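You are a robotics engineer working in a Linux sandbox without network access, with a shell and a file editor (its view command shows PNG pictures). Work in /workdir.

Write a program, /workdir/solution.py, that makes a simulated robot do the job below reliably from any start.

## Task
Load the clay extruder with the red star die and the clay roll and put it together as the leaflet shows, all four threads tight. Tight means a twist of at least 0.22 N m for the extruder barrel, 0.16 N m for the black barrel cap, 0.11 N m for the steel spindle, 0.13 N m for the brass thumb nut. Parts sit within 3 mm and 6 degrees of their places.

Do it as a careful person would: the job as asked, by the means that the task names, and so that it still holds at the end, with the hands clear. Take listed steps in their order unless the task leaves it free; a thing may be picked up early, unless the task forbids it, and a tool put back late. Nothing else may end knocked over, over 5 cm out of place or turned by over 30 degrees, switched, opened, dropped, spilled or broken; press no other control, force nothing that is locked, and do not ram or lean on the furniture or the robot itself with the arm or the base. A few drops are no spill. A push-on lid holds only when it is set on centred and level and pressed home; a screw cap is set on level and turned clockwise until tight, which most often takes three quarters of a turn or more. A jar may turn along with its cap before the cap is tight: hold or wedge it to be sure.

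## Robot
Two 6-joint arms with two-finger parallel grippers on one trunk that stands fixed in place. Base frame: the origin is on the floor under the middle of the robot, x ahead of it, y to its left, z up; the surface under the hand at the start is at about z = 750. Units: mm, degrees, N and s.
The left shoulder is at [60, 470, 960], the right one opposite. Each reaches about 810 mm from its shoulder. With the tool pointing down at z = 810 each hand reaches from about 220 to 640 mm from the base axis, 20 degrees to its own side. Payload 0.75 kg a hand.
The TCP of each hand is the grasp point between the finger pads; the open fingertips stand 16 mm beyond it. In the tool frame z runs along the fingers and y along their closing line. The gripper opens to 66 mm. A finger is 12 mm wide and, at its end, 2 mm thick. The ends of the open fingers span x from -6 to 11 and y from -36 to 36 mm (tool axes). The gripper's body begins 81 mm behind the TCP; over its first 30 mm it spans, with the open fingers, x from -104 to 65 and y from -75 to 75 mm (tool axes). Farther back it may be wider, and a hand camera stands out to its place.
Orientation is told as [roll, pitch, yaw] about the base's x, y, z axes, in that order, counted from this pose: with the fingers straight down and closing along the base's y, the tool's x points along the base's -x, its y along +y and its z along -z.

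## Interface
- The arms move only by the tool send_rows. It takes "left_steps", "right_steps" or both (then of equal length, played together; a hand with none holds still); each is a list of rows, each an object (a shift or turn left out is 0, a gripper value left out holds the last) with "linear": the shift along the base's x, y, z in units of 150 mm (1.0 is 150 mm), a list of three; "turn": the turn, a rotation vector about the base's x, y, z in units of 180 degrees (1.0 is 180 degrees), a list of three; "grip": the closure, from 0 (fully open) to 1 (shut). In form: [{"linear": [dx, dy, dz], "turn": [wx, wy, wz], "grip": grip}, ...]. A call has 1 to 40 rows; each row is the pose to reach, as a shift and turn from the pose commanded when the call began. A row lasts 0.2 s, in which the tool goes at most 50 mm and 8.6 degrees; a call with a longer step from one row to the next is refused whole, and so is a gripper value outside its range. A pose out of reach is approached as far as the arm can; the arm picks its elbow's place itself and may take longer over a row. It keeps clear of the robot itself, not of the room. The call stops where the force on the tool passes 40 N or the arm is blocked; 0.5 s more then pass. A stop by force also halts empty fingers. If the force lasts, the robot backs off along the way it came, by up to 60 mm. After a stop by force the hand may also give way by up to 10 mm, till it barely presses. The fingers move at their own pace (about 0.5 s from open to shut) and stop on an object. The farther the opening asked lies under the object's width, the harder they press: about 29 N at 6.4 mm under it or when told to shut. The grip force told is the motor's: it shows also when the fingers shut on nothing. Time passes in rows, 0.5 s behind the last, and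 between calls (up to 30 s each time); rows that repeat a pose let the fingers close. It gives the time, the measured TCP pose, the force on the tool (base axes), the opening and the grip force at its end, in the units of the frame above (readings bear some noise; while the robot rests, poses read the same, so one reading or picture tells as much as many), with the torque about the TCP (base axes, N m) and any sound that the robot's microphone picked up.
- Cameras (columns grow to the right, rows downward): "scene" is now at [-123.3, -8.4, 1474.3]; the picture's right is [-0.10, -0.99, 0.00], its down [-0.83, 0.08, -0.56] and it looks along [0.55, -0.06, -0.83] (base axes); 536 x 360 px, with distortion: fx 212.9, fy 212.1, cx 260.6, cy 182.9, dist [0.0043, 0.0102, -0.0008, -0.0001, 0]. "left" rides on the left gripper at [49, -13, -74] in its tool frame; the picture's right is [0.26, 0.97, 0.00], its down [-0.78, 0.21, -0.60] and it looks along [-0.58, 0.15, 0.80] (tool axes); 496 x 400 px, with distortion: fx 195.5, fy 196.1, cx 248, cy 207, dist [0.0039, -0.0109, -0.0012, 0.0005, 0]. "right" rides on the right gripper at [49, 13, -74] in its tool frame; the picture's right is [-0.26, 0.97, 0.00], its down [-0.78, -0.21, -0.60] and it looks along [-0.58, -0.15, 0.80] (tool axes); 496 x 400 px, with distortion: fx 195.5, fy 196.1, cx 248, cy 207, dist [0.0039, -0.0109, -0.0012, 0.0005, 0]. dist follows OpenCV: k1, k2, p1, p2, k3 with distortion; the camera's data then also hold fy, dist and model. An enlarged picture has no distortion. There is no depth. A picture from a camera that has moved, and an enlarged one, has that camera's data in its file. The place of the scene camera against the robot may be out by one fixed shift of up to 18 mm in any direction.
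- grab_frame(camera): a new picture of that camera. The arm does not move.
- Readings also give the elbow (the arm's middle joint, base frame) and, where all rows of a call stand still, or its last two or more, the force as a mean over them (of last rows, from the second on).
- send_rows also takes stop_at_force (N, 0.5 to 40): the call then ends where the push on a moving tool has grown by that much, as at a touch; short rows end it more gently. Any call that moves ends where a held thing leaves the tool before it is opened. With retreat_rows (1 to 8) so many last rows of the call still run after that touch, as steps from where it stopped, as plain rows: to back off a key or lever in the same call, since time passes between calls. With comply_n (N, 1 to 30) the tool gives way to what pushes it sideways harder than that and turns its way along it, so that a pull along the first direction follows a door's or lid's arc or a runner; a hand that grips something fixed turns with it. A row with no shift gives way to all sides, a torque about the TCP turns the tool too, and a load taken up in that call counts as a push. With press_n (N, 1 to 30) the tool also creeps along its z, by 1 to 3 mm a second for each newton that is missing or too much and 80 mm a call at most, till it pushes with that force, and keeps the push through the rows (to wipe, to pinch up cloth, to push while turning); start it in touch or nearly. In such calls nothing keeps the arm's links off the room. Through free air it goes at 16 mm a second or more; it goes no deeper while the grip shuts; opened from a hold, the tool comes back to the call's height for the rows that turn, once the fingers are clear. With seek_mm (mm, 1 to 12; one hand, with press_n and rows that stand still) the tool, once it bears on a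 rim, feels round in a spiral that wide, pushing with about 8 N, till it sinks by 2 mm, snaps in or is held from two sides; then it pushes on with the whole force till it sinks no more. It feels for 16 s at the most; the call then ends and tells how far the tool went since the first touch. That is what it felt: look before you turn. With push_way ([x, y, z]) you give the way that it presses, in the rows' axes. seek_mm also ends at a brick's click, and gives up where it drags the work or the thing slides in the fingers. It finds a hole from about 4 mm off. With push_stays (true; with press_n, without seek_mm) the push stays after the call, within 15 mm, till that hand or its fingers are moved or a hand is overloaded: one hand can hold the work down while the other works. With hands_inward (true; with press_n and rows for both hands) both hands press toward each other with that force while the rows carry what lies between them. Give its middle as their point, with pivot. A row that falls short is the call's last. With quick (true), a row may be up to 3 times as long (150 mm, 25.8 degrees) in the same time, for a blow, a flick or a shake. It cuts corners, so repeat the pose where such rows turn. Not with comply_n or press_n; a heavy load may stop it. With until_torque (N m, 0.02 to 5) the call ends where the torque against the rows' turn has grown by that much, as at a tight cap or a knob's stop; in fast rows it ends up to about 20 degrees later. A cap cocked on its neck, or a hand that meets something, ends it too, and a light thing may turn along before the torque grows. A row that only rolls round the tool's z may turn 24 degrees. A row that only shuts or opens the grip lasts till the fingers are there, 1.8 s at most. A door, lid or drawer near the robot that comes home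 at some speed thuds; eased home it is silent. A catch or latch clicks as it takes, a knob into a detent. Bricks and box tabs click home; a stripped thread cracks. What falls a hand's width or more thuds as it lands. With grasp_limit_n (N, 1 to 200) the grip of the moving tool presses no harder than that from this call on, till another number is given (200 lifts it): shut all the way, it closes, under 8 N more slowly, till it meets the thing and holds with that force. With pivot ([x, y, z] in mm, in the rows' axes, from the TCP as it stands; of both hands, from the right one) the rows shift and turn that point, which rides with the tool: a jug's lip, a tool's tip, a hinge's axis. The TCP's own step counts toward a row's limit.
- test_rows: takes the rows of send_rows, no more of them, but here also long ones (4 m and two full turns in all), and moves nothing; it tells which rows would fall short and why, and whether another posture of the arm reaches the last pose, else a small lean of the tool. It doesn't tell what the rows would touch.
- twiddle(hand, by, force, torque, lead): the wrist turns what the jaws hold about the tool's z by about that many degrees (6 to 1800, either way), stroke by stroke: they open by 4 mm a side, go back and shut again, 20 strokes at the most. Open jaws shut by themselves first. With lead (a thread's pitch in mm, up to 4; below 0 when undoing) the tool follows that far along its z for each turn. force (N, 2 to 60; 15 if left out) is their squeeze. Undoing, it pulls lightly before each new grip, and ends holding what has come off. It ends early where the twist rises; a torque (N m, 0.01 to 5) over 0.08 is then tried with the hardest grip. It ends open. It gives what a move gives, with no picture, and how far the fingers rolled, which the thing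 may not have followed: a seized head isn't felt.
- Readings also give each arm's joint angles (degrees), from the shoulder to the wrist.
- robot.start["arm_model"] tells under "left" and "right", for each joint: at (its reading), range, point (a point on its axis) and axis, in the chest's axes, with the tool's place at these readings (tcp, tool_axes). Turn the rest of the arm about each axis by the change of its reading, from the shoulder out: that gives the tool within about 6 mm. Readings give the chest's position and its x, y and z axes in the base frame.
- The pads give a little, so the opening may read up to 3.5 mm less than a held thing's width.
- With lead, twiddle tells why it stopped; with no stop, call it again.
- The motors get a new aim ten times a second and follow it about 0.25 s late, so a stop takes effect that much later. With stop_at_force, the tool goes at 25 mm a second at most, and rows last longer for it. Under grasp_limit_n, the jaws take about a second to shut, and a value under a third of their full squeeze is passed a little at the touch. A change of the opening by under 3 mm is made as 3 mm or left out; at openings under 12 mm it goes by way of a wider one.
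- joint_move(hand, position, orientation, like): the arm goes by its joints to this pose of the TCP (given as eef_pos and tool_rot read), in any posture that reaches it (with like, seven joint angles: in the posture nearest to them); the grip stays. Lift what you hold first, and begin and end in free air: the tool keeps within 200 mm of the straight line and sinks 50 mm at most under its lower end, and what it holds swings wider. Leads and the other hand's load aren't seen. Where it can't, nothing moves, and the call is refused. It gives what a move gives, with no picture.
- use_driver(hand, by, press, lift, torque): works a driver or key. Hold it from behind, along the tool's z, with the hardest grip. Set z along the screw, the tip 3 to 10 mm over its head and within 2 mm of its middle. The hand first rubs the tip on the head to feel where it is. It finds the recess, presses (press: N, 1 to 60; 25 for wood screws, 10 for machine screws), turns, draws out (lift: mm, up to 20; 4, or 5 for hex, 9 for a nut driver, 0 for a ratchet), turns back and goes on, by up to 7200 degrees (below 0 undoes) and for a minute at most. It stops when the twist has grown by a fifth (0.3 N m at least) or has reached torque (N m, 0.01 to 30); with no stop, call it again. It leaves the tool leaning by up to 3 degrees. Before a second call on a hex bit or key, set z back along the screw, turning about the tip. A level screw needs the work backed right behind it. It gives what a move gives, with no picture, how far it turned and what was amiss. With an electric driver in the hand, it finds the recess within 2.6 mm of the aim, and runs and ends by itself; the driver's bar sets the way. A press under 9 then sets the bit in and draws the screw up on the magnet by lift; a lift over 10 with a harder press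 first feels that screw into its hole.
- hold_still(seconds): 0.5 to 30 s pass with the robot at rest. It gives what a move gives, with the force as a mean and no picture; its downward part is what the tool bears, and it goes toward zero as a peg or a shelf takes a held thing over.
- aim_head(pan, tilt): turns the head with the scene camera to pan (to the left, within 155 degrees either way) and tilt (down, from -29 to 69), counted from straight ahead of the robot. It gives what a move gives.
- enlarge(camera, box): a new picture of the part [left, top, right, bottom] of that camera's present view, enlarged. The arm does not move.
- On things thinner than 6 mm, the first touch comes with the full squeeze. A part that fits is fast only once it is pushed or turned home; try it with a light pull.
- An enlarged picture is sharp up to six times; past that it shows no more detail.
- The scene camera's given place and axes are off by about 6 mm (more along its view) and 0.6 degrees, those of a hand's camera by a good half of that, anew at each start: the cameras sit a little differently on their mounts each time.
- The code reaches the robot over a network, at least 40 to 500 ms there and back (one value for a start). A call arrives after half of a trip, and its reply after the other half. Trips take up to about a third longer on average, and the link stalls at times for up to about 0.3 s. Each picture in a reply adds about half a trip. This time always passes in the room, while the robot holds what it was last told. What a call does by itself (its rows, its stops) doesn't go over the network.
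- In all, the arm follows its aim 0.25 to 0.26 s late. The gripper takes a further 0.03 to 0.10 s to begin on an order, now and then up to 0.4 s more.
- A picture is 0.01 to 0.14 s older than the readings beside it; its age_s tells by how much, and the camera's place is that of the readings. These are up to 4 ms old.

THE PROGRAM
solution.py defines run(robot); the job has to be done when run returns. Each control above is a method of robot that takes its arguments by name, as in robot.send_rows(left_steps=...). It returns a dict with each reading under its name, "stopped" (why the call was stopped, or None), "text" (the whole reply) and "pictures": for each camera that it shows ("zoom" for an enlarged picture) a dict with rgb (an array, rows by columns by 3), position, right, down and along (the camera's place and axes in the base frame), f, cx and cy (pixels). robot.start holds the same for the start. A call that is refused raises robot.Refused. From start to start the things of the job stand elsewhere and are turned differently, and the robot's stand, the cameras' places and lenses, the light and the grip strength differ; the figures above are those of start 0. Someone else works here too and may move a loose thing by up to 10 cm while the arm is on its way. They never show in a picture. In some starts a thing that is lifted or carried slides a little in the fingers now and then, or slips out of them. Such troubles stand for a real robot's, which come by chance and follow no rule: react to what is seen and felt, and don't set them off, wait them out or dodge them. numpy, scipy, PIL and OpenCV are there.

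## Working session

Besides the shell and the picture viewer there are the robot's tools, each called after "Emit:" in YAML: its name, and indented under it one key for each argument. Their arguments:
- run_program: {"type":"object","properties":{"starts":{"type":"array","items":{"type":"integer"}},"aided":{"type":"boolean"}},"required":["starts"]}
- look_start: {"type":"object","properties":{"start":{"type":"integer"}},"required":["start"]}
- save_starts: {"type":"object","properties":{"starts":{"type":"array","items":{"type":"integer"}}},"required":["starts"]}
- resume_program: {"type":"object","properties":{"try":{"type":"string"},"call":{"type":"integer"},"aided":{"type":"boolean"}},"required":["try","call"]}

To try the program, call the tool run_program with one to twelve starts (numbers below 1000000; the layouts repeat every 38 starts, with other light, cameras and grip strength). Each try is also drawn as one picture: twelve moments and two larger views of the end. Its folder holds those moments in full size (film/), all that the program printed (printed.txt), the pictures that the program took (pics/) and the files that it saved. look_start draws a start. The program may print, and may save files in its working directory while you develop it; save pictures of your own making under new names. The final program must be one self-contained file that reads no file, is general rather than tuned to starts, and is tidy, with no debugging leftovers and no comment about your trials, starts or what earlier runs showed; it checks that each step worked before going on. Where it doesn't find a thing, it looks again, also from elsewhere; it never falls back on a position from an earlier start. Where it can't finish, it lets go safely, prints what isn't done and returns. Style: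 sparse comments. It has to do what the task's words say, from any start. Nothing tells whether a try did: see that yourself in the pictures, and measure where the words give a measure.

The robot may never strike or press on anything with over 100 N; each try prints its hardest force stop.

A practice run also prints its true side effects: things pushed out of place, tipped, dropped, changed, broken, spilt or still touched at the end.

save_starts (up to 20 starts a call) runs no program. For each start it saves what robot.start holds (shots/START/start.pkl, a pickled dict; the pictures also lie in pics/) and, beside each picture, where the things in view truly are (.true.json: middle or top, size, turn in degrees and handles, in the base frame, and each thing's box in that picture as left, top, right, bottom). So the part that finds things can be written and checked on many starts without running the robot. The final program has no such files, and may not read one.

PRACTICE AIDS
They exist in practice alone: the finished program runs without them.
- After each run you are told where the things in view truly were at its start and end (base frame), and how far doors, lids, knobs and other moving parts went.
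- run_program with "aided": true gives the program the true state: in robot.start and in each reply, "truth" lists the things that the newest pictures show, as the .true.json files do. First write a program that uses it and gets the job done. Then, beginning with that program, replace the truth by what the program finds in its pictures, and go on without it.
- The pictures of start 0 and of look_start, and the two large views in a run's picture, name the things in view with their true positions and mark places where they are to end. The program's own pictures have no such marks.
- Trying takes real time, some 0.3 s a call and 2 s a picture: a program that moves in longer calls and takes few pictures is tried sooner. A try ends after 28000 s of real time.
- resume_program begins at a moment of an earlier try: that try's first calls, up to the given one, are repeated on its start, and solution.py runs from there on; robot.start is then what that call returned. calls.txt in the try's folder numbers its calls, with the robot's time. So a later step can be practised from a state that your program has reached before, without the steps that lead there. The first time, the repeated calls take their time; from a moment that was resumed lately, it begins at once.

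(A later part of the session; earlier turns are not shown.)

```bash
cd /workdir; ls; wc -l dev/src/*.py dev/*.py
```

```text
dev
pics
runs
shots
solution.py
start0
   143 dev/src/00_core.py
   287 dev/src/10_robot.py
   178 dev/src/20_board.py
   220 dev/src/30_shapes.py
    64 dev/src/40_parts.py
   127 dev/src/50_room.py
   133 dev/src/60_survey.py
   262 dev/src/70_hands.py
   309 dev/src/80_job.py
    22 dev/an4.py
    47 dev/base0.py
     6 dev/build.py
    14 dev/det.py
    42 dev/dev.py
    17 dev/ds.py
     5 dev/dv.py
    61 dev/exp.py
    58 dev/exp2.py
    19 dev/exp3.py
    43 dev/fit0.py
    45 dev/hooks.py
    23 dev/kin.py
  1453 dev/lib.py
   101 dev/loc0.py
    33 dev/meas.py
    15 dev/mont.py
    17 dev/ortho0.py
    32 dev/sim.py
    26 dev/t1.py
     7 dev/t10.py
    11 dev/t11.py
     7 dev/t12.py
    10 dev/t13.py
    14 dev/t14.py
     4 dev/t15.py
    30 dev/t2.py
    31 dev/t3.py
    17 dev/t4.py
    26 dev/t5.py
    14 dev/t6.py
    27 dev/t7.py
     7 dev/t8.py
    13 dev/t9.py
  4020 total
```

```bash
cd /workdir/dev; cat src/00_core.py src/10_robot.py
```

```text
"""Loads and assembles the clay extruder. Lengths are in mm, angles in degrees."""
import copy
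import itertools

import cv2
import numpy as np
from scipy.ndimage import gaussian_filter1d
from scipy.optimize import least_squares
from scipy.spatial import ConvexHull
from scipy.spatial.transform import Rotation

TABLE_Z, BOARD_Z = 750.0, 760.0
BOARD_HALF = np.array([160.0, 400.0])
UP = np.array([0.0, 0.0, 1.0])


class Trouble(Exception):
    """A step did not work."""


# ---------------------------------------------------------------- geometry

def pose(at=(0, 0, 0), turn=(0, 0, 0)):
    T = np.eye(4)
    T[:3, :3] = cv2.Rodrigues(np.radians(np.array(turn, float)))[0]
    T[:3, 3] = at
    return T


def shift(x=0.0, y=0.0, z=0.0):
    return pose((x, y, z))


def spin(axis, angle):
    """Turn about the x (0), y (1) or z (2) axis; the angle may be an array."""
    a = np.radians(angle)
    T = np.zeros(np.shape(a) + (4, 4))
    i, j = (axis + 1) % 3, (axis + 2) % 3
    T[..., 3, 3] = T[..., axis, axis] = 1
    T[..., i, i] = T[..., j, j] = np.cos(a)
    T[..., j, i] = np.sin(a)
    T[..., i, j] = -np.sin(a)
    return T


def inv(T):
    return np.linalg.inv(T)


def carry(T, points):
    return np.asarray(points, float) @ T[:3, :3].T + T[:3, 3]


def turn_between(A, B):
    return Rotation.from_matrix(B[:3, :3] @ A[:3, :3].T).as_rotvec(degrees=True)


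def nudged(T, by=(0, 0, 0), turn=(0, 0, 0), about=None):
    """T turned about a point (its own origin by default) and shifted, in base axes."""
    about = T[:3, 3] if about is None else np.asarray(about, float)
    return pose(about + by, turn) @ pose(-about) @ T


def norm(v):
    return np.linalg.norm(v, axis=-1)


def unit(v):
    return v / np.maximum(norm(v), 1e-9)[..., None]


def wrap(angle, period=360.0):
    return (angle + period / 2) % period - period / 2


def angle_between(a, b):
    return np.degrees(np.arccos(np.clip(np.sum(unit(a) * unit(b), -1), -1, 1)))


def turn_onto(a, b):
    return unit(np.cross(a, b)) * angle_between(a, b)


def heading(v):
    return np.degrees(np.arctan2(v[1], v[0]))


# ---------------------------------------------------------------- arm kinematics

TOOL_DOWN = spin(1, 180.0)
UPPER, CRANK, FOREARM, HAND = 300.0, 60.0, 300.0, 199.6
JOINT_LOW = np.array([-175.0, -104, 2, -175, -105, -175])
JOINT_HIGH = np.array([175.0, 70, 178, 175, 126, 175])


def shoulder(side):
    return np.array([60.0, 470.0 * side, 960.0])


def links(side, q):
    """Frames at the shoulder, elbow, wrist and TCP."""
    q = np.moveaxis(np.asarray(q, float), -1, 0)
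    upper = pose(shoulder(side)) @ spin(2, -side * q[0]) @ spin(1, q[1])
    elbow = upper @ shift(CRANK, 0, UPPER) @ spin(1, q[2])
    wrist = elbow @ shift(z=FOREARM) @ spin(2, -side * q[3]) @ spin(1, q[4])
    return upper, elbow, wrist, wrist @ spin(2, -side * q[5]) @ shift(z=HAND)


def forward(side, q):
    return links(side, q)[3]


def inverse(side, T):
    """Both wrist postures for each pose, shape (..., 2, 6); NaN where out of reach."""
    d = T[..., :3, 3] - HAND * T[..., :3, 2] - shoulder(side)
    upper, crank = np.hypot(CRANK, UPPER), np.degrees(np.arctan2(CRANK, UPPER))
    cos = (norm(d) ** 2 - upper ** 2 - FOREARM ** 2) / (2 * upper * FOREARM)
    bend = np.arccos(np.clip(cos, -1, 1))
    swing = np.degrees(np.arctan2(d[..., 1], d[..., 0]))
    lean = np.degrees(np.arctan2(norm(d[..., :2]), d[..., 2])
                      - np.arctan2(FOREARM * np.sin(bend), upper + FOREARM * np.cos(bend)))
    bend = np.degrees(bend)
    M = spin(1, -lean - bend) @ spin(2, -swing) @ T
    roll = np.degrees(np.arctan2(M[..., 1, 2], M[..., 0, 2]))
    pitch = np.degrees(np.arccos(np.clip(M[..., 2, 2], -1, 1)))
    twist = np.degrees(np.arctan2(M[..., 2, 1], -M[..., 2, 0]))
    q = np.stack([np.stack([-side * swing, lean - crank, bend + crank, wrap(-side * roll + flip),
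                            sign * pitch, wrap(-side * twist + flip)], -1)
                  for sign, flip in ((1, 0), (-1, 180))], -2)
    return np.where((np.abs(cos) <= 1)[..., None, None], q, np.nan)


def nearest_posture(side, T, near):
    both = near + wrap(inverse(side, T) - near)
    return both[np.argmin(np.abs(both - near).sum(-1))]


def droop(side, q):
    """How far the joints give under the arm's own weight."""
    _, elbow, wrist, tool = links(side, q)
    out = unit((wrist[:3, 3] - shoulder(side)) * [1, 1, 0])
    e, w, t = ((T[:3, 3] - shoulder(side)) @ out for T in (elbow, wrist, tool @ shift(z=-120)))
    return np.array([0, 1.33 * (e + t) + 0.7 * w, 0.66 * (w - e) + 1.25 * (t - e), 0, 0, 0]) / 1000


# ---------------------------------------------------------------- robot

class Link:
    """Passes calls to the robot and keeps the newest readings."""

    def __init__(self, robot):
        self.robot = robot
        self.state = dict(robot.start)

    def call(self, name, **arguments):
        try:
            reply = getattr(self.robot, name)(**arguments)
        except self.robot.Refused as refusal:
            raise Trouble(f"{name} was refused: {refusal}") from refusal
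        self.state.update(reply)
        return reply

    def shoot(self, camera, box=None):
        if box is None:
            return self.call("grab_frame", camera=camera)["pictures"][camera]
        return self.call("enlarge", camera=camera, box=[int(v) for v in box])["pictures"]["zoom"]


class View:
    """A picture with its lens and its place."""

    def __init__(self, shot):
        self.rgb = np.ascontiguousarray(shot["rgb"][..., :3])
        self.size = np.array(self.rgb.shape[1::-1])
        self.focal = np.array([shot["f"], shot.get("fy", shot["f"])], float)
        self.centre = np.array([shot["cx"], shot["cy"]], float)
        self.dist = shot.get("dist")
        u, _, v = np.linalg.svd(np.stack([shot["right"], shot["down"], shot["along"]], 1))
        self.told = pose(shot["position"])
        self.told[:3, :3] = u @ v
        self.pose = self.told

    @property
    def eye(self):
        return self.pose[:3, 3]

    def project(self, points):
        d = (np.asarray(points, float) - self.eye) @ self.pose[:3, :3]
        xy = d[..., :2] / np.maximum(d[..., 2:], 1e-3)
        if self.dist is not None:
            k1, k2, p1, p2, k3 = self.dist
            x, y = np.moveaxis(np.clip(xy, -3, 3), -1, 0)
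            r = x * x + y * y
            gain = r * (k1 + r * (k2 + r * k3))
            bent = np.stack([x * gain + 2 * p1 * x * y + p2 * (r + 2 * x * x),
                             y * gain + 2 * p2 * x * y + p1 * (r + 2 * y * y)], -1)
            xy = xy + bent * (r < 4)[..., None]
        return xy * self.focal + self.centre

    def ray(self, uv):
        """The way that a pixel looks, leaving distortion aside."""
        return self.pose[:3, :3] @ np.r_[(uv - self.centre) / self.focal, 1]

    def margin(self, uv):
        return np.minimum(uv, self.size - 1 - uv).min(-1)

    def sample(self, uv, image=None):
        grid = np.clip(uv, -9, 9999).astype(np.float32)
        image = self.rgb if image is None else image
        return cv2.remap(image, grid[..., 0], grid[..., 1], cv2.INTER_LINEAR, borderMode=cv2.BORDER_REPLICATE)


class Camera:
    """Wide and enlarged pictures of one camera."""

    def __init__(self, link, name):
        self.link, self.name = link, name
        self.lens = View(link.robot.start["pictures"][name])

    def wide(self):
        self.lens = View(self.link.shoot(self.name))
        self.lens.pose = self.camera_now()
        return copy.copy(self.lens)

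    def close_up(self, points, most=6.0):
        """An enlarged picture that takes in these points, or None if they are out of view."""
        self.lens.pose = self.camera_now()
        uv, size = self.lens.project(points), self.lens.size
        low, high = np.clip(uv.min(0), 0, size), np.clip(uv.max(0), 0, size)
        if (high - low).min() < 2:
            return None
        half = size / 2 * np.clip(((high - low) / size).max(), 1 / most, 0.8)
        middle = np.clip((low + high) / 2, half, size - half)
        view = View(self.link.shoot(self.name, np.r_[middle - half, middle + half]))
        view.pose = self.camera_now()
        return view


class Head(Camera):
    def __init__(self, link):
        super().__init__(link, "scene")
        self.correction = np.eye(4)

    def camera_now(self):
        return self.correction @ self.lens.told


class Arm(Camera):
    """One arm with its camera. Poses and joint angles are true ones: the readings plus fitted errors."""

    LEAST_STEP = np.array([0.04, 0.06, 0.08, 0.03, 0.03, 0.1])
    FRICTION = np.array([0.25, 0.27, 0.17, 0.08, 0.08, 0.15])
    ERROR_SPREAD = np.array([2, 1, 1, 4, 4, 4, 0.4, 0.4, 0.4, 4, 4, 4, 12, 12, 5, 0.8])
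    OPEN = 66.0

    def __init__(self, link, name):
        super().__init__(link, name)
        self.side = 1 if name == "left" else -1
        self.mount = inv(self.told_pose()) @ self.lens.told
        self.errors = np.zeros(16)
        self.sightings = []
        self.slack, self.bias = np.zeros(6), np.zeros(6)
        self.aim = self.told_pose()
        self.held = None
        self.home = inverse(self.side, shift(300, 470 * self.side, 1040) @ TOOL_DOWN)[0]

    def reading(self, what):
        return np.array(self.link.state[f"{self.name}_{what}"], float)

    def told_pose(self):
        T = pose(self.reading("eef_pos"))
        T[:3, :3] = Rotation.from_euler("xyz", self.reading("tool_rot"), degrees=True).as_matrix()
        return T @ TOOL_DOWN

    def told_joints(self):
        near = np.delete(self.reading("joint angles"), 2)
        q = nearest_posture(self.side, self.told_pose(), near)
        return near if np.isnan(q).any() else q

    @property
    def joints(self):
        return self.told_joints() + self.errors[:6]

    @property
    def tool(self):
        return self.tool_at(self.joints)

    @property
    def width(self):
        return float(self.reading("gripper_width"))

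    def load(self):
        """The corners of what the hand holds, in the tool frame."""
        return None if self.held is None else carry(self.held[1], self.held[0].shape.corners)

    def base(self, errors=None):
        errors = self.errors if errors is None else errors
        return nudged(np.eye(4), errors[12:15], (0, 0, errors[15]), about=shoulder(self.side))

    def tool_at(self, q):
        return self.base() @ forward(self.side, q)

    def postures(self, T):
        return inverse(self.side, inv(self.base()) @ T)

    def posture_near(self, T, near):
        return nearest_posture(self.side, inv(self.base()) @ T, near)

    def camera_at(self, told_joints, errors):
        tool = self.base(errors) @ forward(self.side, told_joints + errors[:6])
        return tool @ nudged(self.mount, errors[9:12], errors[6:9])

    def camera_now(self):
        return self.camera_at(self.told_joints(), self.errors)

    def learn(self, seen, weight):
        """Fits joint offsets, camera mount and base shift to the places where the camera found itself."""
        self.sightings.append((self.told_joints(), seen, weight))
        joints, places, weights = (np.array(column) for column in zip(*self.sightings))

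        def misfit(errors):
            T = self.camera_at(joints, errors)
            turn = Rotation.from_matrix(places[:, :3, :3] @ T[:, :3, :3].transpose(0, 2, 1))
            gap = np.c_[turn.as_rotvec(degrees=True), places[:, :3, 3] - T[:, :3, 3]]
            return np.r_[np.einsum("nij,nj->ni", weights, gap).ravel(), errors / self.ERROR_SPREAD]

        self.errors = least_squares(misfit, self.errors, loss="soft_l1", f_scale=2.0).x

    def command(self, told, slack):
        """The joint commands under which the arm rests there, each joint led by its friction."""
        sag = droop(self.side, told)
        return told - sag + (self.FRICTION + 0.37 * np.abs(sag)) * slack + self.bias

    def strain(self):
        """How far each joint's command lies beyond the one that would just hold it where it is."""
        told = self.told_joints()
        return np.nan_to_num(nearest_posture(self.side, self.aim, told) - self.command(told, self.slack))

    def send(self, rows, **options):
        reply = self.link.call("send_rows", **{f"{self.name}_steps": rows}, **options)
        if reply["stopped"]:
            self.aim, self.slack = self.told_pose(), np.zeros(6)
        return reply

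    def follow(self, path, touching=False, **options):
        """Plays joint waypoints. In free air it first takes up what the last move fell short by."""
        at, slack = self.told_joints(), np.zeros(6)
        if not touching:
            self.bias = np.clip(self.bias + self.strain() * np.abs(self.slack), -1.2, 1.2)
        aims = [self.aim]
        for q in np.array(path) - self.errors[:6]:
            moves = np.abs(q - at) > self.LEAST_STEP
            slack, at = np.where(moves, np.sign(q - at), slack), np.where(moves, q, at)
            last, T = aims[-1], forward(self.side, self.command(at, slack))
            gap, turn = T[:3, 3] - last[:3, 3], turn_between(last, T)
            count = int(max(norm(gap) / 45, norm(turn) / 8)) + 1
            aims += [nudged(last, gap * k / count, turn * k / count) for k in range(1, count + 1)]
        for first in range(1, len(aims), 36):
            batch, origin = aims[first:first + 36], self.aim
            self.aim, self.slack = batch[-1], slack
            reply = self.send([{"linear": list((T[:3, 3] - origin[:3, 3]) / 150),
                                "turn": list(turn_between(origin, T) / 180)} for T in batch], **options)
            if reply["stopped"]:
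                break
        return reply

    def relax(self):
        """Stops pushing on whatever the hand touches."""
        return self.follow([self.joints] * 2, touching=True)

    def line_path(self, T, q, step, about=None):
        """Joint waypoints that carry a point of the tool straight to where pose T puts it."""
        here = self.tool_at(q)
        about = np.zeros(3) if about is None else about
        start = carry(here, about)
        gap, turn = carry(T, about) - start, turn_between(here, T)
        count = int(np.ceil(max(norm(gap) / step, norm(turn) / 5, 1)))
        path = []
        for part in np.arange(1, count + 1) / count:
            q = self.posture_near(nudged(here, gap * part, turn * part, start), q)
            if np.isnan(q).any():
                raise Trouble(f"the {self.name} arm cannot reach that far")
            path.append(q)
        return path

    def line(self, T, step=20.0, **options):
        return self.follow(self.line_path(T, self.joints, step), **options)

    def settle(self, T, within=0.6, tip=(0, 0, 0), loose=None):
        """Brings a point of the tool to its place; along `loose` the place matters less."""
        scale = np.eye(3) if loose is None else np.eye(3) - 0.8 * np.outer(loose, loose)
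        for _ in range(5):
            q = self.joints

            def gap(joints):
                now = self.tool_at(joints)
                return np.r_[scale @ (carry(T, tip) - carry(now, tip)), 0.7 * turn_between(now, T)]

            left = gap(q)
            if norm(left) < within:
                break
            J = np.array([left - gap(q + 0.1 * d) for d in np.eye(6)]).T / 0.1
            for free in ([3, 4, 5], [0, 3, 4, 5], [0, 2, 3, 4, 5], [0, 1, 2, 3, 4, 5]):
                A = J[:, free]
                step = np.zeros(6)
                step[free] = np.linalg.solve(A.T @ A + 0.01 * np.eye(len(free)), A.T @ left)
                if norm(left - J @ step) < 0.7 * within:
                    break
            count = int(np.ceil(max(norm(left[:3]) / 15, norm(left[3:]) / 3)))
            path = [q + step * k / count for k in range(1, count + 1)]
            self.follow(path + path[-1:])
        return norm(scale @ (carry(T, tip) - carry(self.tool, tip)))

    def swing(self, q):
        """Goes to a posture by the joints."""
        start, told = self.told_joints(), q - self.errors[:6]
        slack = np.where(np.abs(told - start) > 0.5, np.sign(told - start), 0)
        self.bias = np.zeros(6)
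        T = forward(self.side, self.command(told, slack)) @ TOOL_DOWN
        reply = self.link.call(
            "joint_move", hand=self.name, position=list(T[:3, 3]), like=list(np.insert(told, 2, 0.0)),
            orientation=list(Rotation.from_matrix(T[:3, :3]).as_euler("xyz", degrees=True)))
        self.slack, self.aim = slack, self.told_pose() if reply["stopped"] else T @ TOOL_DOWN
        return reply

    def grip(self, width, **options):
        return self.send([{"grip": float(np.clip(1 - width / self.OPEN, 0, 1))}] * 2, **options)

    def rest(self, seconds=0.5):
        return self.link.call("hold_still", seconds=seconds)
```

```bash
cd /workdir/dev; cat src/20_board.py src/30_shapes.py
```

```text
# ---------------------------------------------------------------- the board as a map

def tones(rgb):
    """Log brightness of green, and the log ratios red/green and green/blue."""
    log = np.log(rgb.astype(np.float32) + 8)
    return log[..., 1], log[..., 0] - log[..., 1], log[..., 1] - log[..., 2]


def woody(rgb):
    light, red, yellow = tones(cv2.GaussianBlur(rgb, (0, 0), 0.8))
    return ((light > 3.8) & (red > 0.07) & (red < 0.5) & (yellow > 0.12) & (yellow < 0.75)
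            & (red < 1.1 * yellow + 0.05) & (red > 0.3 * yellow))


def erode(mask, size):
    return cv2.erode(mask.astype(np.uint8), np.ones((size, size), np.uint8)) > 0


def masked_blur(image, mask, sigma):
    mask = mask.astype(np.float32)
    return cv2.GaussianBlur(image * mask, (0, 0), sigma) / np.maximum(cv2.GaussianBlur(mask, (0, 0), sigma), 1e-3)


def grain(image, mask, sigma):
    """Band-passed texture of even contrast."""
    band = masked_blur(image, mask, sigma) - masked_blur(image, mask, 3 * sigma)
    weight = cv2.blur(mask.astype(np.float32), (31, 31))
    power = cv2.blur(band * band * mask, (31, 31)) / np.maximum(weight, 1e-3)
    return band / (np.sqrt(np.maximum(power, 0)) + 0.003)


def plane_grid(half, step, z):
    x, y = np.meshgrid(np.arange(-half[0], half[0] + 1e-6, step), np.arange(-half[1], half[1] + 1e-6, step),
                       indexing="ij")
    return np.stack([x, y, np.full_like(x, z)], -1)


class Board:
    """Finds the board, fixes the scene camera by its edges and keeps a top view of its grain."""

    CELL = 1.25

    def __init__(self, head):
        self.frame = self.find(head.wide())
        self.tiles = self.tiles_of(head)
        self.fit_edges(head)
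        local = plane_grid(BOARD_HALF + 50, self.CELL, 0.0)
        self.grid = carry(self.frame, local)
        self.top = np.zeros(local.shape, np.uint8)
        best = np.zeros(local.shape[:2])
        for tile in self.tiles:
            uv = tile.project(self.grid)
            better = tile.margin(uv) > best
            self.top[better], best[better] = tile.sample(uv)[better], tile.margin(uv)[better]
        self.bare = erode(woody(self.top) & (np.abs(local[..., :2]) < BOARD_HALF).all(-1), 3)
        self.colour = np.median(self.top[self.bare], 0)

    def tiles_of(self, camera):
        corners = block_corners(-130, 130, -143, 143, 0, 0)
        tiles = [camera.close_up(carry(self.frame, corners + [x, y, 0])) for x in (-95, 95) for y in (-330, -110, 110, 330)]
        return [tile for tile in tiles if tile is not None]

    @staticmethod
    def find(view):
        best = (0.0, None)
        for yaw in np.arange(-20, 20.1, 1.0):
            frame = pose((480, 0, BOARD_Z), (0, 0, yaw))
            grid = carry(frame, plane_grid((380, 720), 4.0, 0.0))
            uv = view.project(grid)
            wood = (woody(view.sample(uv)) & (view.margin(uv) > 0)).astype(np.float32)
            inner, outer = (cv2.blur(wood, size, borderType=cv2.BORDER_CONSTANT) for size in ((201, 81), (211, 91)))
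            score = 2 * inner - outer * 211 * 91 / (201 * 81)
            if score.max() > best[0]:
                best = (score.max(), pose(grid[np.unravel_index(score.argmax(), score.shape)], (0, 0, yaw)))
        if best[0] < 0.45:
            raise Trouble("the board is not to be seen")
        return best[1]

    def fit_edges(self, head):
        along = np.linspace(-0.97, 0.97, 100)
        local, outward = [], []
        for axis, sign in itertools.product((0, 1), (-1, 1)):
            normal = sign * np.eye(3)[axis]
            local += [normal * BOARD_HALF[axis] + np.eye(3)[1 - axis] * BOARD_HALF[1 - axis] * t for t in along]
            outward += [normal] * len(along)
        points, outward = carry(self.frame, local), np.array(outward) @ self.frame[:3, :3].T
        for reach in (25.0, 6.0, 2.0):
            offsets = np.arange(-reach - 2, reach + 2, 0.2)
            found = []
            for tile in self.tiles:
                uv = tile.project(points[:, None] + outward[:, None] * offsets[:, None])
                seen = (tile.margin(uv) > 2).all(1)
                if seen.any():
                    rgb = tile.sample(uv[seen], tile.rgb.astype(np.float32))
                    fall = -gaussian_filter1d(rgb[..., 0] - 0.5 * rgb[..., 2], 2.5, axis=1, order=1)
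                    offset = offsets[fall[:, 6:-6].argmax(1) + 6]
                    found.append(np.c_[points[seen] + outward[seen] * offset[:, None], points[seen], outward[seen]])
            found = np.concatenate(found)
            eye = self.tiles[0].eye

            def misfit(x):
                rays = (found[:, :3] - eye) @ pose(turn=x[:3])[:3, :3].T
                hits = eye + x[3:] + rays * (BOARD_Z - eye[2] - x[5]) / rays[:, 2:]
                return np.r_[np.sum((hits - found[:, 3:6]) * found[:, 6:], 1), x * 0.002]

            fit = least_squares(misfit, np.zeros(6), loss="cauchy", f_scale=reach / 10)
            head.correction = nudged(head.correction, fit.x[3:], fit.x[:3], about=eye)
            for tile in self.tiles:
                tile.pose = head.camera_now()
        if np.median(np.abs(fit.fun)) > 0.6:
            raise Trouble("the board's edges do not fit")

    def ground_steps(self, field, points, mask, eye, cell):
        """How the field's values at the ground points change as the camera turns and shifts."""
        slope = np.stack([g[mask] / cell for g in np.gradient(field)], 1) @ self.frame[:2, :2].T
        rays = points[mask] - eye
        slope = np.c_[slope, -np.sum(slope * rays[:, :2], 1) / rays[:, 2]]
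        return np.c_[np.cross(rays, slope) * np.pi / 180, slope]

    def pull_by_colour(self, view):
        points = self.grid[::3, ::3]
        wanted = tones(cv2.GaussianBlur(self.top, (0, 0), 1.5)[::3, ::3])[1:]
        lit = erode(cv2.GaussianBlur(view.rgb, (0, 0), 1).max(2) > 75, 5).astype(np.uint8)
        for sigma in (8, 8, 6, 6, 4, 4, 3, 3, 2, 2, 2):
            uv = view.project(points)
            mask = (view.margin(uv) > 2) & (view.sample(uv, lit) > 0)
            mask &= norm(points - view.eye) < 3 * (view.eye[2] - BOARD_Z)
            if mask.sum() < 300:
                return
            J, r = [], []
            for seen, known in zip(tones(view.sample(uv))[1:], wanted):
                seen, known = masked_blur(seen, mask, sigma), masked_blur(known, mask, sigma)
                J.append(self.ground_steps((seen + known) / 2, points, mask, view.eye, 3 * self.CELL))
                r.append((seen - known)[mask] - np.median((seen - known)[mask]))
            J, r = np.concatenate(J), np.concatenate(r)
            weighted = J / (1 + (r / 0.06) ** 2)[:, None]
            H = weighted.T @ J
            H += np.diag([0, 0, 0, 1, 1, 1]) * 0.3 * np.trace(H[3:, 3:]) + 1e-9 * np.eye(6)
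            x = np.linalg.solve(H, weighted.T @ r)
            view.pose = nudged(view.pose, x[3:], x[:3])

    def locate(self, view, rough):
        """Where a hand camera is, by the board's grain: (pose, weight matrix), or None."""
        guess = view.pose
        if rough:
            self.pull_by_colour(view)
        light = np.log(view.rgb.astype(np.float32).sum(2) + 10)
        known_light = np.log(self.top.astype(np.float32).sum(2) + 10)
        wood = erode(woody(view.rgb), 5).astype(np.uint8)
        near = norm(self.grid - view.eye) < min(450, 3.5 * (view.eye[2] - BOARD_Z))
        match, H = 0.0, None
        if near.sum() > 4000:
            rows, columns = (slice(index.min(), index.max() + 1) for index in np.nonzero(near))
            points = self.grid[rows, columns]
            for sigma, rounds in ((2.2, 7 if rough else 3), (1.1, 6)):
                uv = view.project(points)
                mask = (view.margin(uv) > 3) & (view.sample(uv, wood) > 0) & (self.bare & near)[rows, columns]
                core = erode(mask, 5)
                if core.sum() < 3000:
                    match = 0.0
                    break
                known = grain(known_light[rows, columns], mask, sigma)
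                for _ in range(rounds):
                    seen = grain(view.sample(view.project(points), light), mask, sigma)
                    J = self.ground_steps((seen + known) / 2, points, core, view.eye, self.CELL)
                    r = (seen - known)[core]
                    weighted = J / (1 + (r / 0.6) ** 2)[:, None]
                    H = weighted.T @ J + 1e-6 * np.eye(6)
                    x = 1.5 * np.linalg.solve(H, weighted.T @ r)
                    view.pose = nudged(view.pose, x[3:], x[:3])
                match = np.corrcoef(seen[core], known[core])[0, 1]
        found, view.pose = view.pose, guess
        if not match > 0.6:
            return None
        spread = 12 * np.linalg.inv(H) + np.diag([0.04, 0.04, 0.04, 0.15, 0.15, 0.15]) ** 2
        return found, np.linalg.cholesky(np.linalg.inv(spread)).T


# ---------------------------------------------------------------- shapes and their edges in pictures

def circle(radius, z, count=None, x=0.0):
    count = count or int(np.clip(radius * 2.4, 16, 48))
    a = np.linspace(0, 2 * np.pi, count, endpoint=False)
    return np.c_[x + radius * np.cos(a), radius * np.sin(a), np.full(count, z), -np.sin(a), np.cos(a), 0 * a]


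def segment(a, b, step=4.0):
    a, b = np.array(a, float), np.array(b, float)
    count = int(np.clip(norm(b - a) / step, 3, 16))
    return np.c_[a + np.outer((np.arange(count) + 0.5) / count, b - a), np.tile(unit(b - a), (count, 1))]


def rectangle(x0, x1, y0, y1, z):
    corners = [(x0, y0, z), (x1, y0, z), (x1, y1, z), (x0, y1, z)]
    return np.concatenate([segment(corners[k - 1], corners[k]) for k in range(4)])


class Solid:
    """A union of convex pieces, each given by its corner points."""

    def __init__(self, pieces):
        self.pieces = [np.array(piece, float) for piece in pieces]
        planes = [np.unique(ConvexHull(piece).equations.round(5), axis=0) for piece in self.pieces]
        self.starts = np.cumsum([0] + [len(p) for p in planes[:-1]])
        self.planes = np.concatenate(planes)
        self.corners = np.concatenate(self.pieces)
        self.middle = (self.corners.min(0) + self.corners.max(0)) / 2
        self.radius = norm(self.corners - self.middle).max()

    def gap(self, points):
        """A lower bound of each point's distance; negative inside."""
        heights = points @ self.planes[:, :3].T + self.planes[:, 3]
        return np.maximum.reduceat(heights, self.starts, axis=-1).min(-1)

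    def hides(self, points, eye, grow=-0.15):
        near, far = (p @ self.planes[:, :3].T + self.planes[:, 3] - grow for p in (points, eye))
        cut = near / np.where(near == far, 1e-9, near - far)
        enter = np.maximum.reduceat(np.where(near > 0, np.where(far > 0, 2, cut), 0), self.starts, axis=-1)
        leave = np.minimum.reduceat(np.where(far > 0, cut, 1), self.starts, axis=-1)
        return (enter < leave).any(-1)


def drum_corners(radius, low, high, x=0.0):
    return np.r_[circle(radius, low, 20, x), circle(radius, high, 20, x)][:, :3]


def block_corners(*limits):
    return np.array(list(itertools.product(limits[:2], limits[2:4], limits[4:])), float)


class Shape(Solid):
    """Drums (radius, low, high, x) and blocks (x0, x1, y0, y1, z0, z1), with further edges drawn on them."""

    def __init__(self, drums=(), blocks=(), marks=(), rims=True):
        self.drums = [tuple(drum) + (0.0,) * (4 - len(drum)) for drum in drums]
        super().__init__([drum_corners(*drum) for drum in self.drums] + [block_corners(*b) for b in blocks])
        edges = list(marks)
        for radius, low, high, x in self.drums if rims else ():
            edges += [circle(radius, low, x=x), circle(radius, high, x=x)]
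        for x0, x1, y0, y1, z0, z1 in blocks if rims else ():
            edges += [rectangle(x0, x1, y0, y1, z0), rectangle(x0, x1, y0, y1, z1)]
            edges += [segment((x, y, z0), (x, y, z1)) for x in (x0, x1) for y in (y0, y1)]
        self.edges = np.concatenate(edges)
        self.skin = self.spread_points(0.8)

    def spread_points(self, inset, step=4.0):
        """Points just under the surface."""
        low, high = self.corners.min(0), self.corners.max(0)
        step = max(step, self.radius / 11)
        axes = [np.linspace(a + inset, b - inset, int((b - a) / step) + 2) for a, b in zip(low, high)]
        points = np.stack(np.meshgrid(*axes), -1).reshape(-1, 3)
        gap = self.gap(points)
        return points[(gap < -inset / 2) & (gap > -step)]

    def outline(self, eye):
        """The edge points that can be seen from there, with their directions."""
        edges = [self.edges]
        for radius, low, high, x in self.drums:
            d = eye[:2] - [x, 0]
            if norm(d) > radius + 1:
                for a in np.arctan2(d[1], d[0]) + np.array([-1, 1]) * np.arccos(radius / norm(d)):
                    foot = [x + radius * np.cos(a), radius * np.sin(a)]
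                    edges.append(segment(foot + [low], foot + [high], 2.5))
        edges = np.concatenate(edges)
        return edges[~self.hides(edges[:, :3], eye)]


def in_sight(view, points, screens):
    """Which points are in the picture and not behind one of the screens, each a solid and its pose."""
    free = (view.margin(view.project(points)) > 3) & ((points - view.eye) @ view.pose[:3, 2] > 5)
    for solid, T in screens:
        if free.any():
            back = inv(T)
            free[free] = ~solid.hides(carry(back, points[free]), carry(back, view.eye), grow=0.8)
    return free


def drawn(shape, T, view, screens=()):
    """Visible edge points in the shape's frame, their pixels, and the edges' normals in the picture."""
    edges = shape.outline(carry(inv(T), view.eye))
    edges = edges[in_sight(view, carry(T, edges[:, :3]), screens)]
    uv = view.project(carry(T, edges[:, :3]))
    along = unit(view.project(carry(T, edges[:, :3] + 0.1 * edges[:, 3:])) - uv)
    return edges[:, :3], uv, along[:, ::-1] * [1, -1]


def pixels_per_mm(view, point):
    return view.focal[0] / max((point - view.eye) @ view.pose[:3, 2], 10)


def shading(view):
    """Brightness and colour channels in which a step of 1 is a clear edge."""
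    if not hasattr(view, "shading"):
        log = np.log(cv2.GaussianBlur(view.rgb.astype(np.float32), (0, 0), 0.7) + 25)
        view.shading = np.dstack([5 * log.mean(2), 9 * (log[..., 0] - log[..., 1]), 7 * (log[..., 1] - log[..., 2])])
    return view.shading


def nearest_edges(view, uv, normals, reach):
    """Offset along each normal to the likeliest edge, and that edge's strength between 0 and 1."""
    offsets = np.arange(-np.ceil(reach) - 5, np.ceil(reach) + 5.1, 0.5)
    line = uv[:, None] + normals[:, None] * offsets[:, None]
    aside = 1.5 * normals[:, None, ::-1] * [1, -1]
    profile = sum(view.sample(line + k * aside, shading(view)) for k in (-1, 0, 1)) / 3
    sharp, soft = (gaussian_filter1d(profile, s, axis=1, order=1, mode="nearest") for s in (1.4, 7.0))
    step = norm(sharp - 0.7 * soft) * 9
    middle, before, after = step[:, 1:-1], step[:, :-2], step[:, 2:]
    strength = middle / (middle + 0.5) * ((middle >= before) & (middle >= after)) * (np.abs(offsets[1:-1]) <= reach)
    best = (strength * np.exp(-0.7 * (offsets[1:-1] / reach) ** 2)).argmax(1)
    b, m, a, s = (v[np.arange(len(uv)), best] for v in (before, middle, after, strength))
    return offsets[1:-1][best] + 0.25 * np.clip((b - a) / np.minimum(b - 2 * m + a, -1e-6), -1, 1), s


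def fit_shape(shape, T, sights, spread, reaches=(2.0, 1.2, 0.7, 0.4), prior=None):
    """Fits a pose to edges. Sights are (view, screens); spread holds the prior's turns and shifts.

    Returns the pose and the share of the visible edges that the pictures bear out."""
    prior = T if prior is None else prior
    support = 0.0
    for reach in reaches:
        found = []
        for view, screens in sights:
            points, uv, normals = drawn(shape, T, view, screens)
            if len(points) > 5:
                scale = pixels_per_mm(view, carry(T, shape.middle))
                offset, strength = nearest_edges(view, uv, normals, max(reach * scale, 1.5))
                found.append((view, points, normals, np.sum(uv * normals, 1) + offset, strength,
                              max(reach * scale / 3, 0.5)))
        if not found:
            return T, 0.0
        for _ in range(4):
            centre = carry(T, shape.middle)
            H = np.diag(1 / np.square(spread))
            g = H @ np.r_[turn_between(T, prior), carry(prior, shape.middle) - centre]
            hits = []
            for view, points, normals, target, strength, noise in found:
                world = carry(T, points)
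                uv = view.project(world)
                slope = np.stack([np.sum((view.project(world + 0.1 * d) - uv) * normals, 1) for d in np.eye(3)], 1) * 10
                J, r = np.c_[np.cross(world - centre, slope) * np.pi / 180, slope], target - np.sum(uv * normals, 1)
                weighted = J * (strength / (1 + (r / noise) ** 2) ** 2 / (2 * noise) ** 2)[:, None]
                H, g = H + weighted.T @ J, g + weighted.T @ r
                hits.append(np.minimum(1.6 * strength, 1) * (np.abs(r) < 2.2 * noise))
            x = np.linalg.solve(H, g)
            T, support = nudged(T, x[3:], x[:3], centre), np.concatenate(hits).mean()
    return T, support


def pooled(field, stride, pad):
    size = (stride + 1) | 1
    field = cv2.GaussianBlur(cv2.dilate(field, np.ones((size, size), np.uint8)), (0, 0), 0.4 * stride)
    return np.pad(field[::stride, ::stride], pad)


def edge_fields(view):
    """Edge strength in eight directions."""
    if not hasattr(view, "fields"):
        sharp = 0.6 * (shading(view) - 0.7 * cv2.GaussianBlur(shading(view), (0, 0), 3.5))
        gx, gy = cv2.Sobel(sharp, -1, 1, 0), cv2.Sobel(sharp, -1, 0, 1)
        xx, xy, yy = ((a * b).sum(2) for a, b in ((gx, gx), (gx, gy), (gy, gy)))
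        step, angle = np.sqrt(xx + yy), np.arctan2(2 * xy, xx - yy)
        strength = step ** 2 / (step ** 2 + 0.16) * (step > 0.75 * cv2.dilate(step, np.ones((5, 5), np.uint8)))
        view.fields = [(strength * np.maximum(np.cos(angle - k * np.pi / 4), 0) ** 3).astype(np.float32)
                       for k in range(8)]
    return view.fields


def search(shape, poses, view, screens, span, step, paint=None, across=UP):
    """Slides each pose's outline over the picture. Gives (score, pose moved square to `across`), best first."""
    scale = pixels_per_mm(view, carry(poses[0], shape.middle))
    stride = max(int(round(step * scale)), 1)
    cells = int(span * scale / stride) + 1
    fields = [pooled(field, stride, cells + 1) for field in edge_fields(view)]
    fields = [field - 0.7 * cv2.blur(field, (13, 13)) for field in fields]
    if paint is not None:
        fields.append(np.pad(cv2.blur(paint, (stride, stride))[::stride, ::stride], cells + 1))
    windows = np.lib.stride_tricks.sliding_window_view(np.array(fields), (2 * cells + 1,) * 2, axis=(1, 2))

    def mean(layers, uv):
        column, row = np.round(uv / stride).astype(int).T + 1
        return windows[layers, row, column].mean(0)

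    found = []
    for T in poses:
        _, uv, normals = drawn(shape, T, view, screens)
        if len(uv) < 12:
            continue
        score = mean(np.round(np.arctan2(normals[:, 1], normals[:, 0]) * 8 / np.pi).astype(int) % 8, uv)
        if paint is not None:
            skin = carry(T, shape.skin[::len(shape.skin) // 90 + 1])
            score = score + 0.4 * mean(8, np.clip(view.project(skin), 0, view.size - 1))
        moved = (np.array(np.unravel_index(score.argmax(), score.shape))[::-1] - cells) * stride
        middle = carry(T, shape.middle)
        ray = view.ray(view.project(middle) + moved)
        found.append((score.max(), pose(view.eye + ray * ((middle - view.eye) @ across) / (ray @ across) - middle) @ T))
    return sorted(found, key=lambda pair: -pair[0])
```

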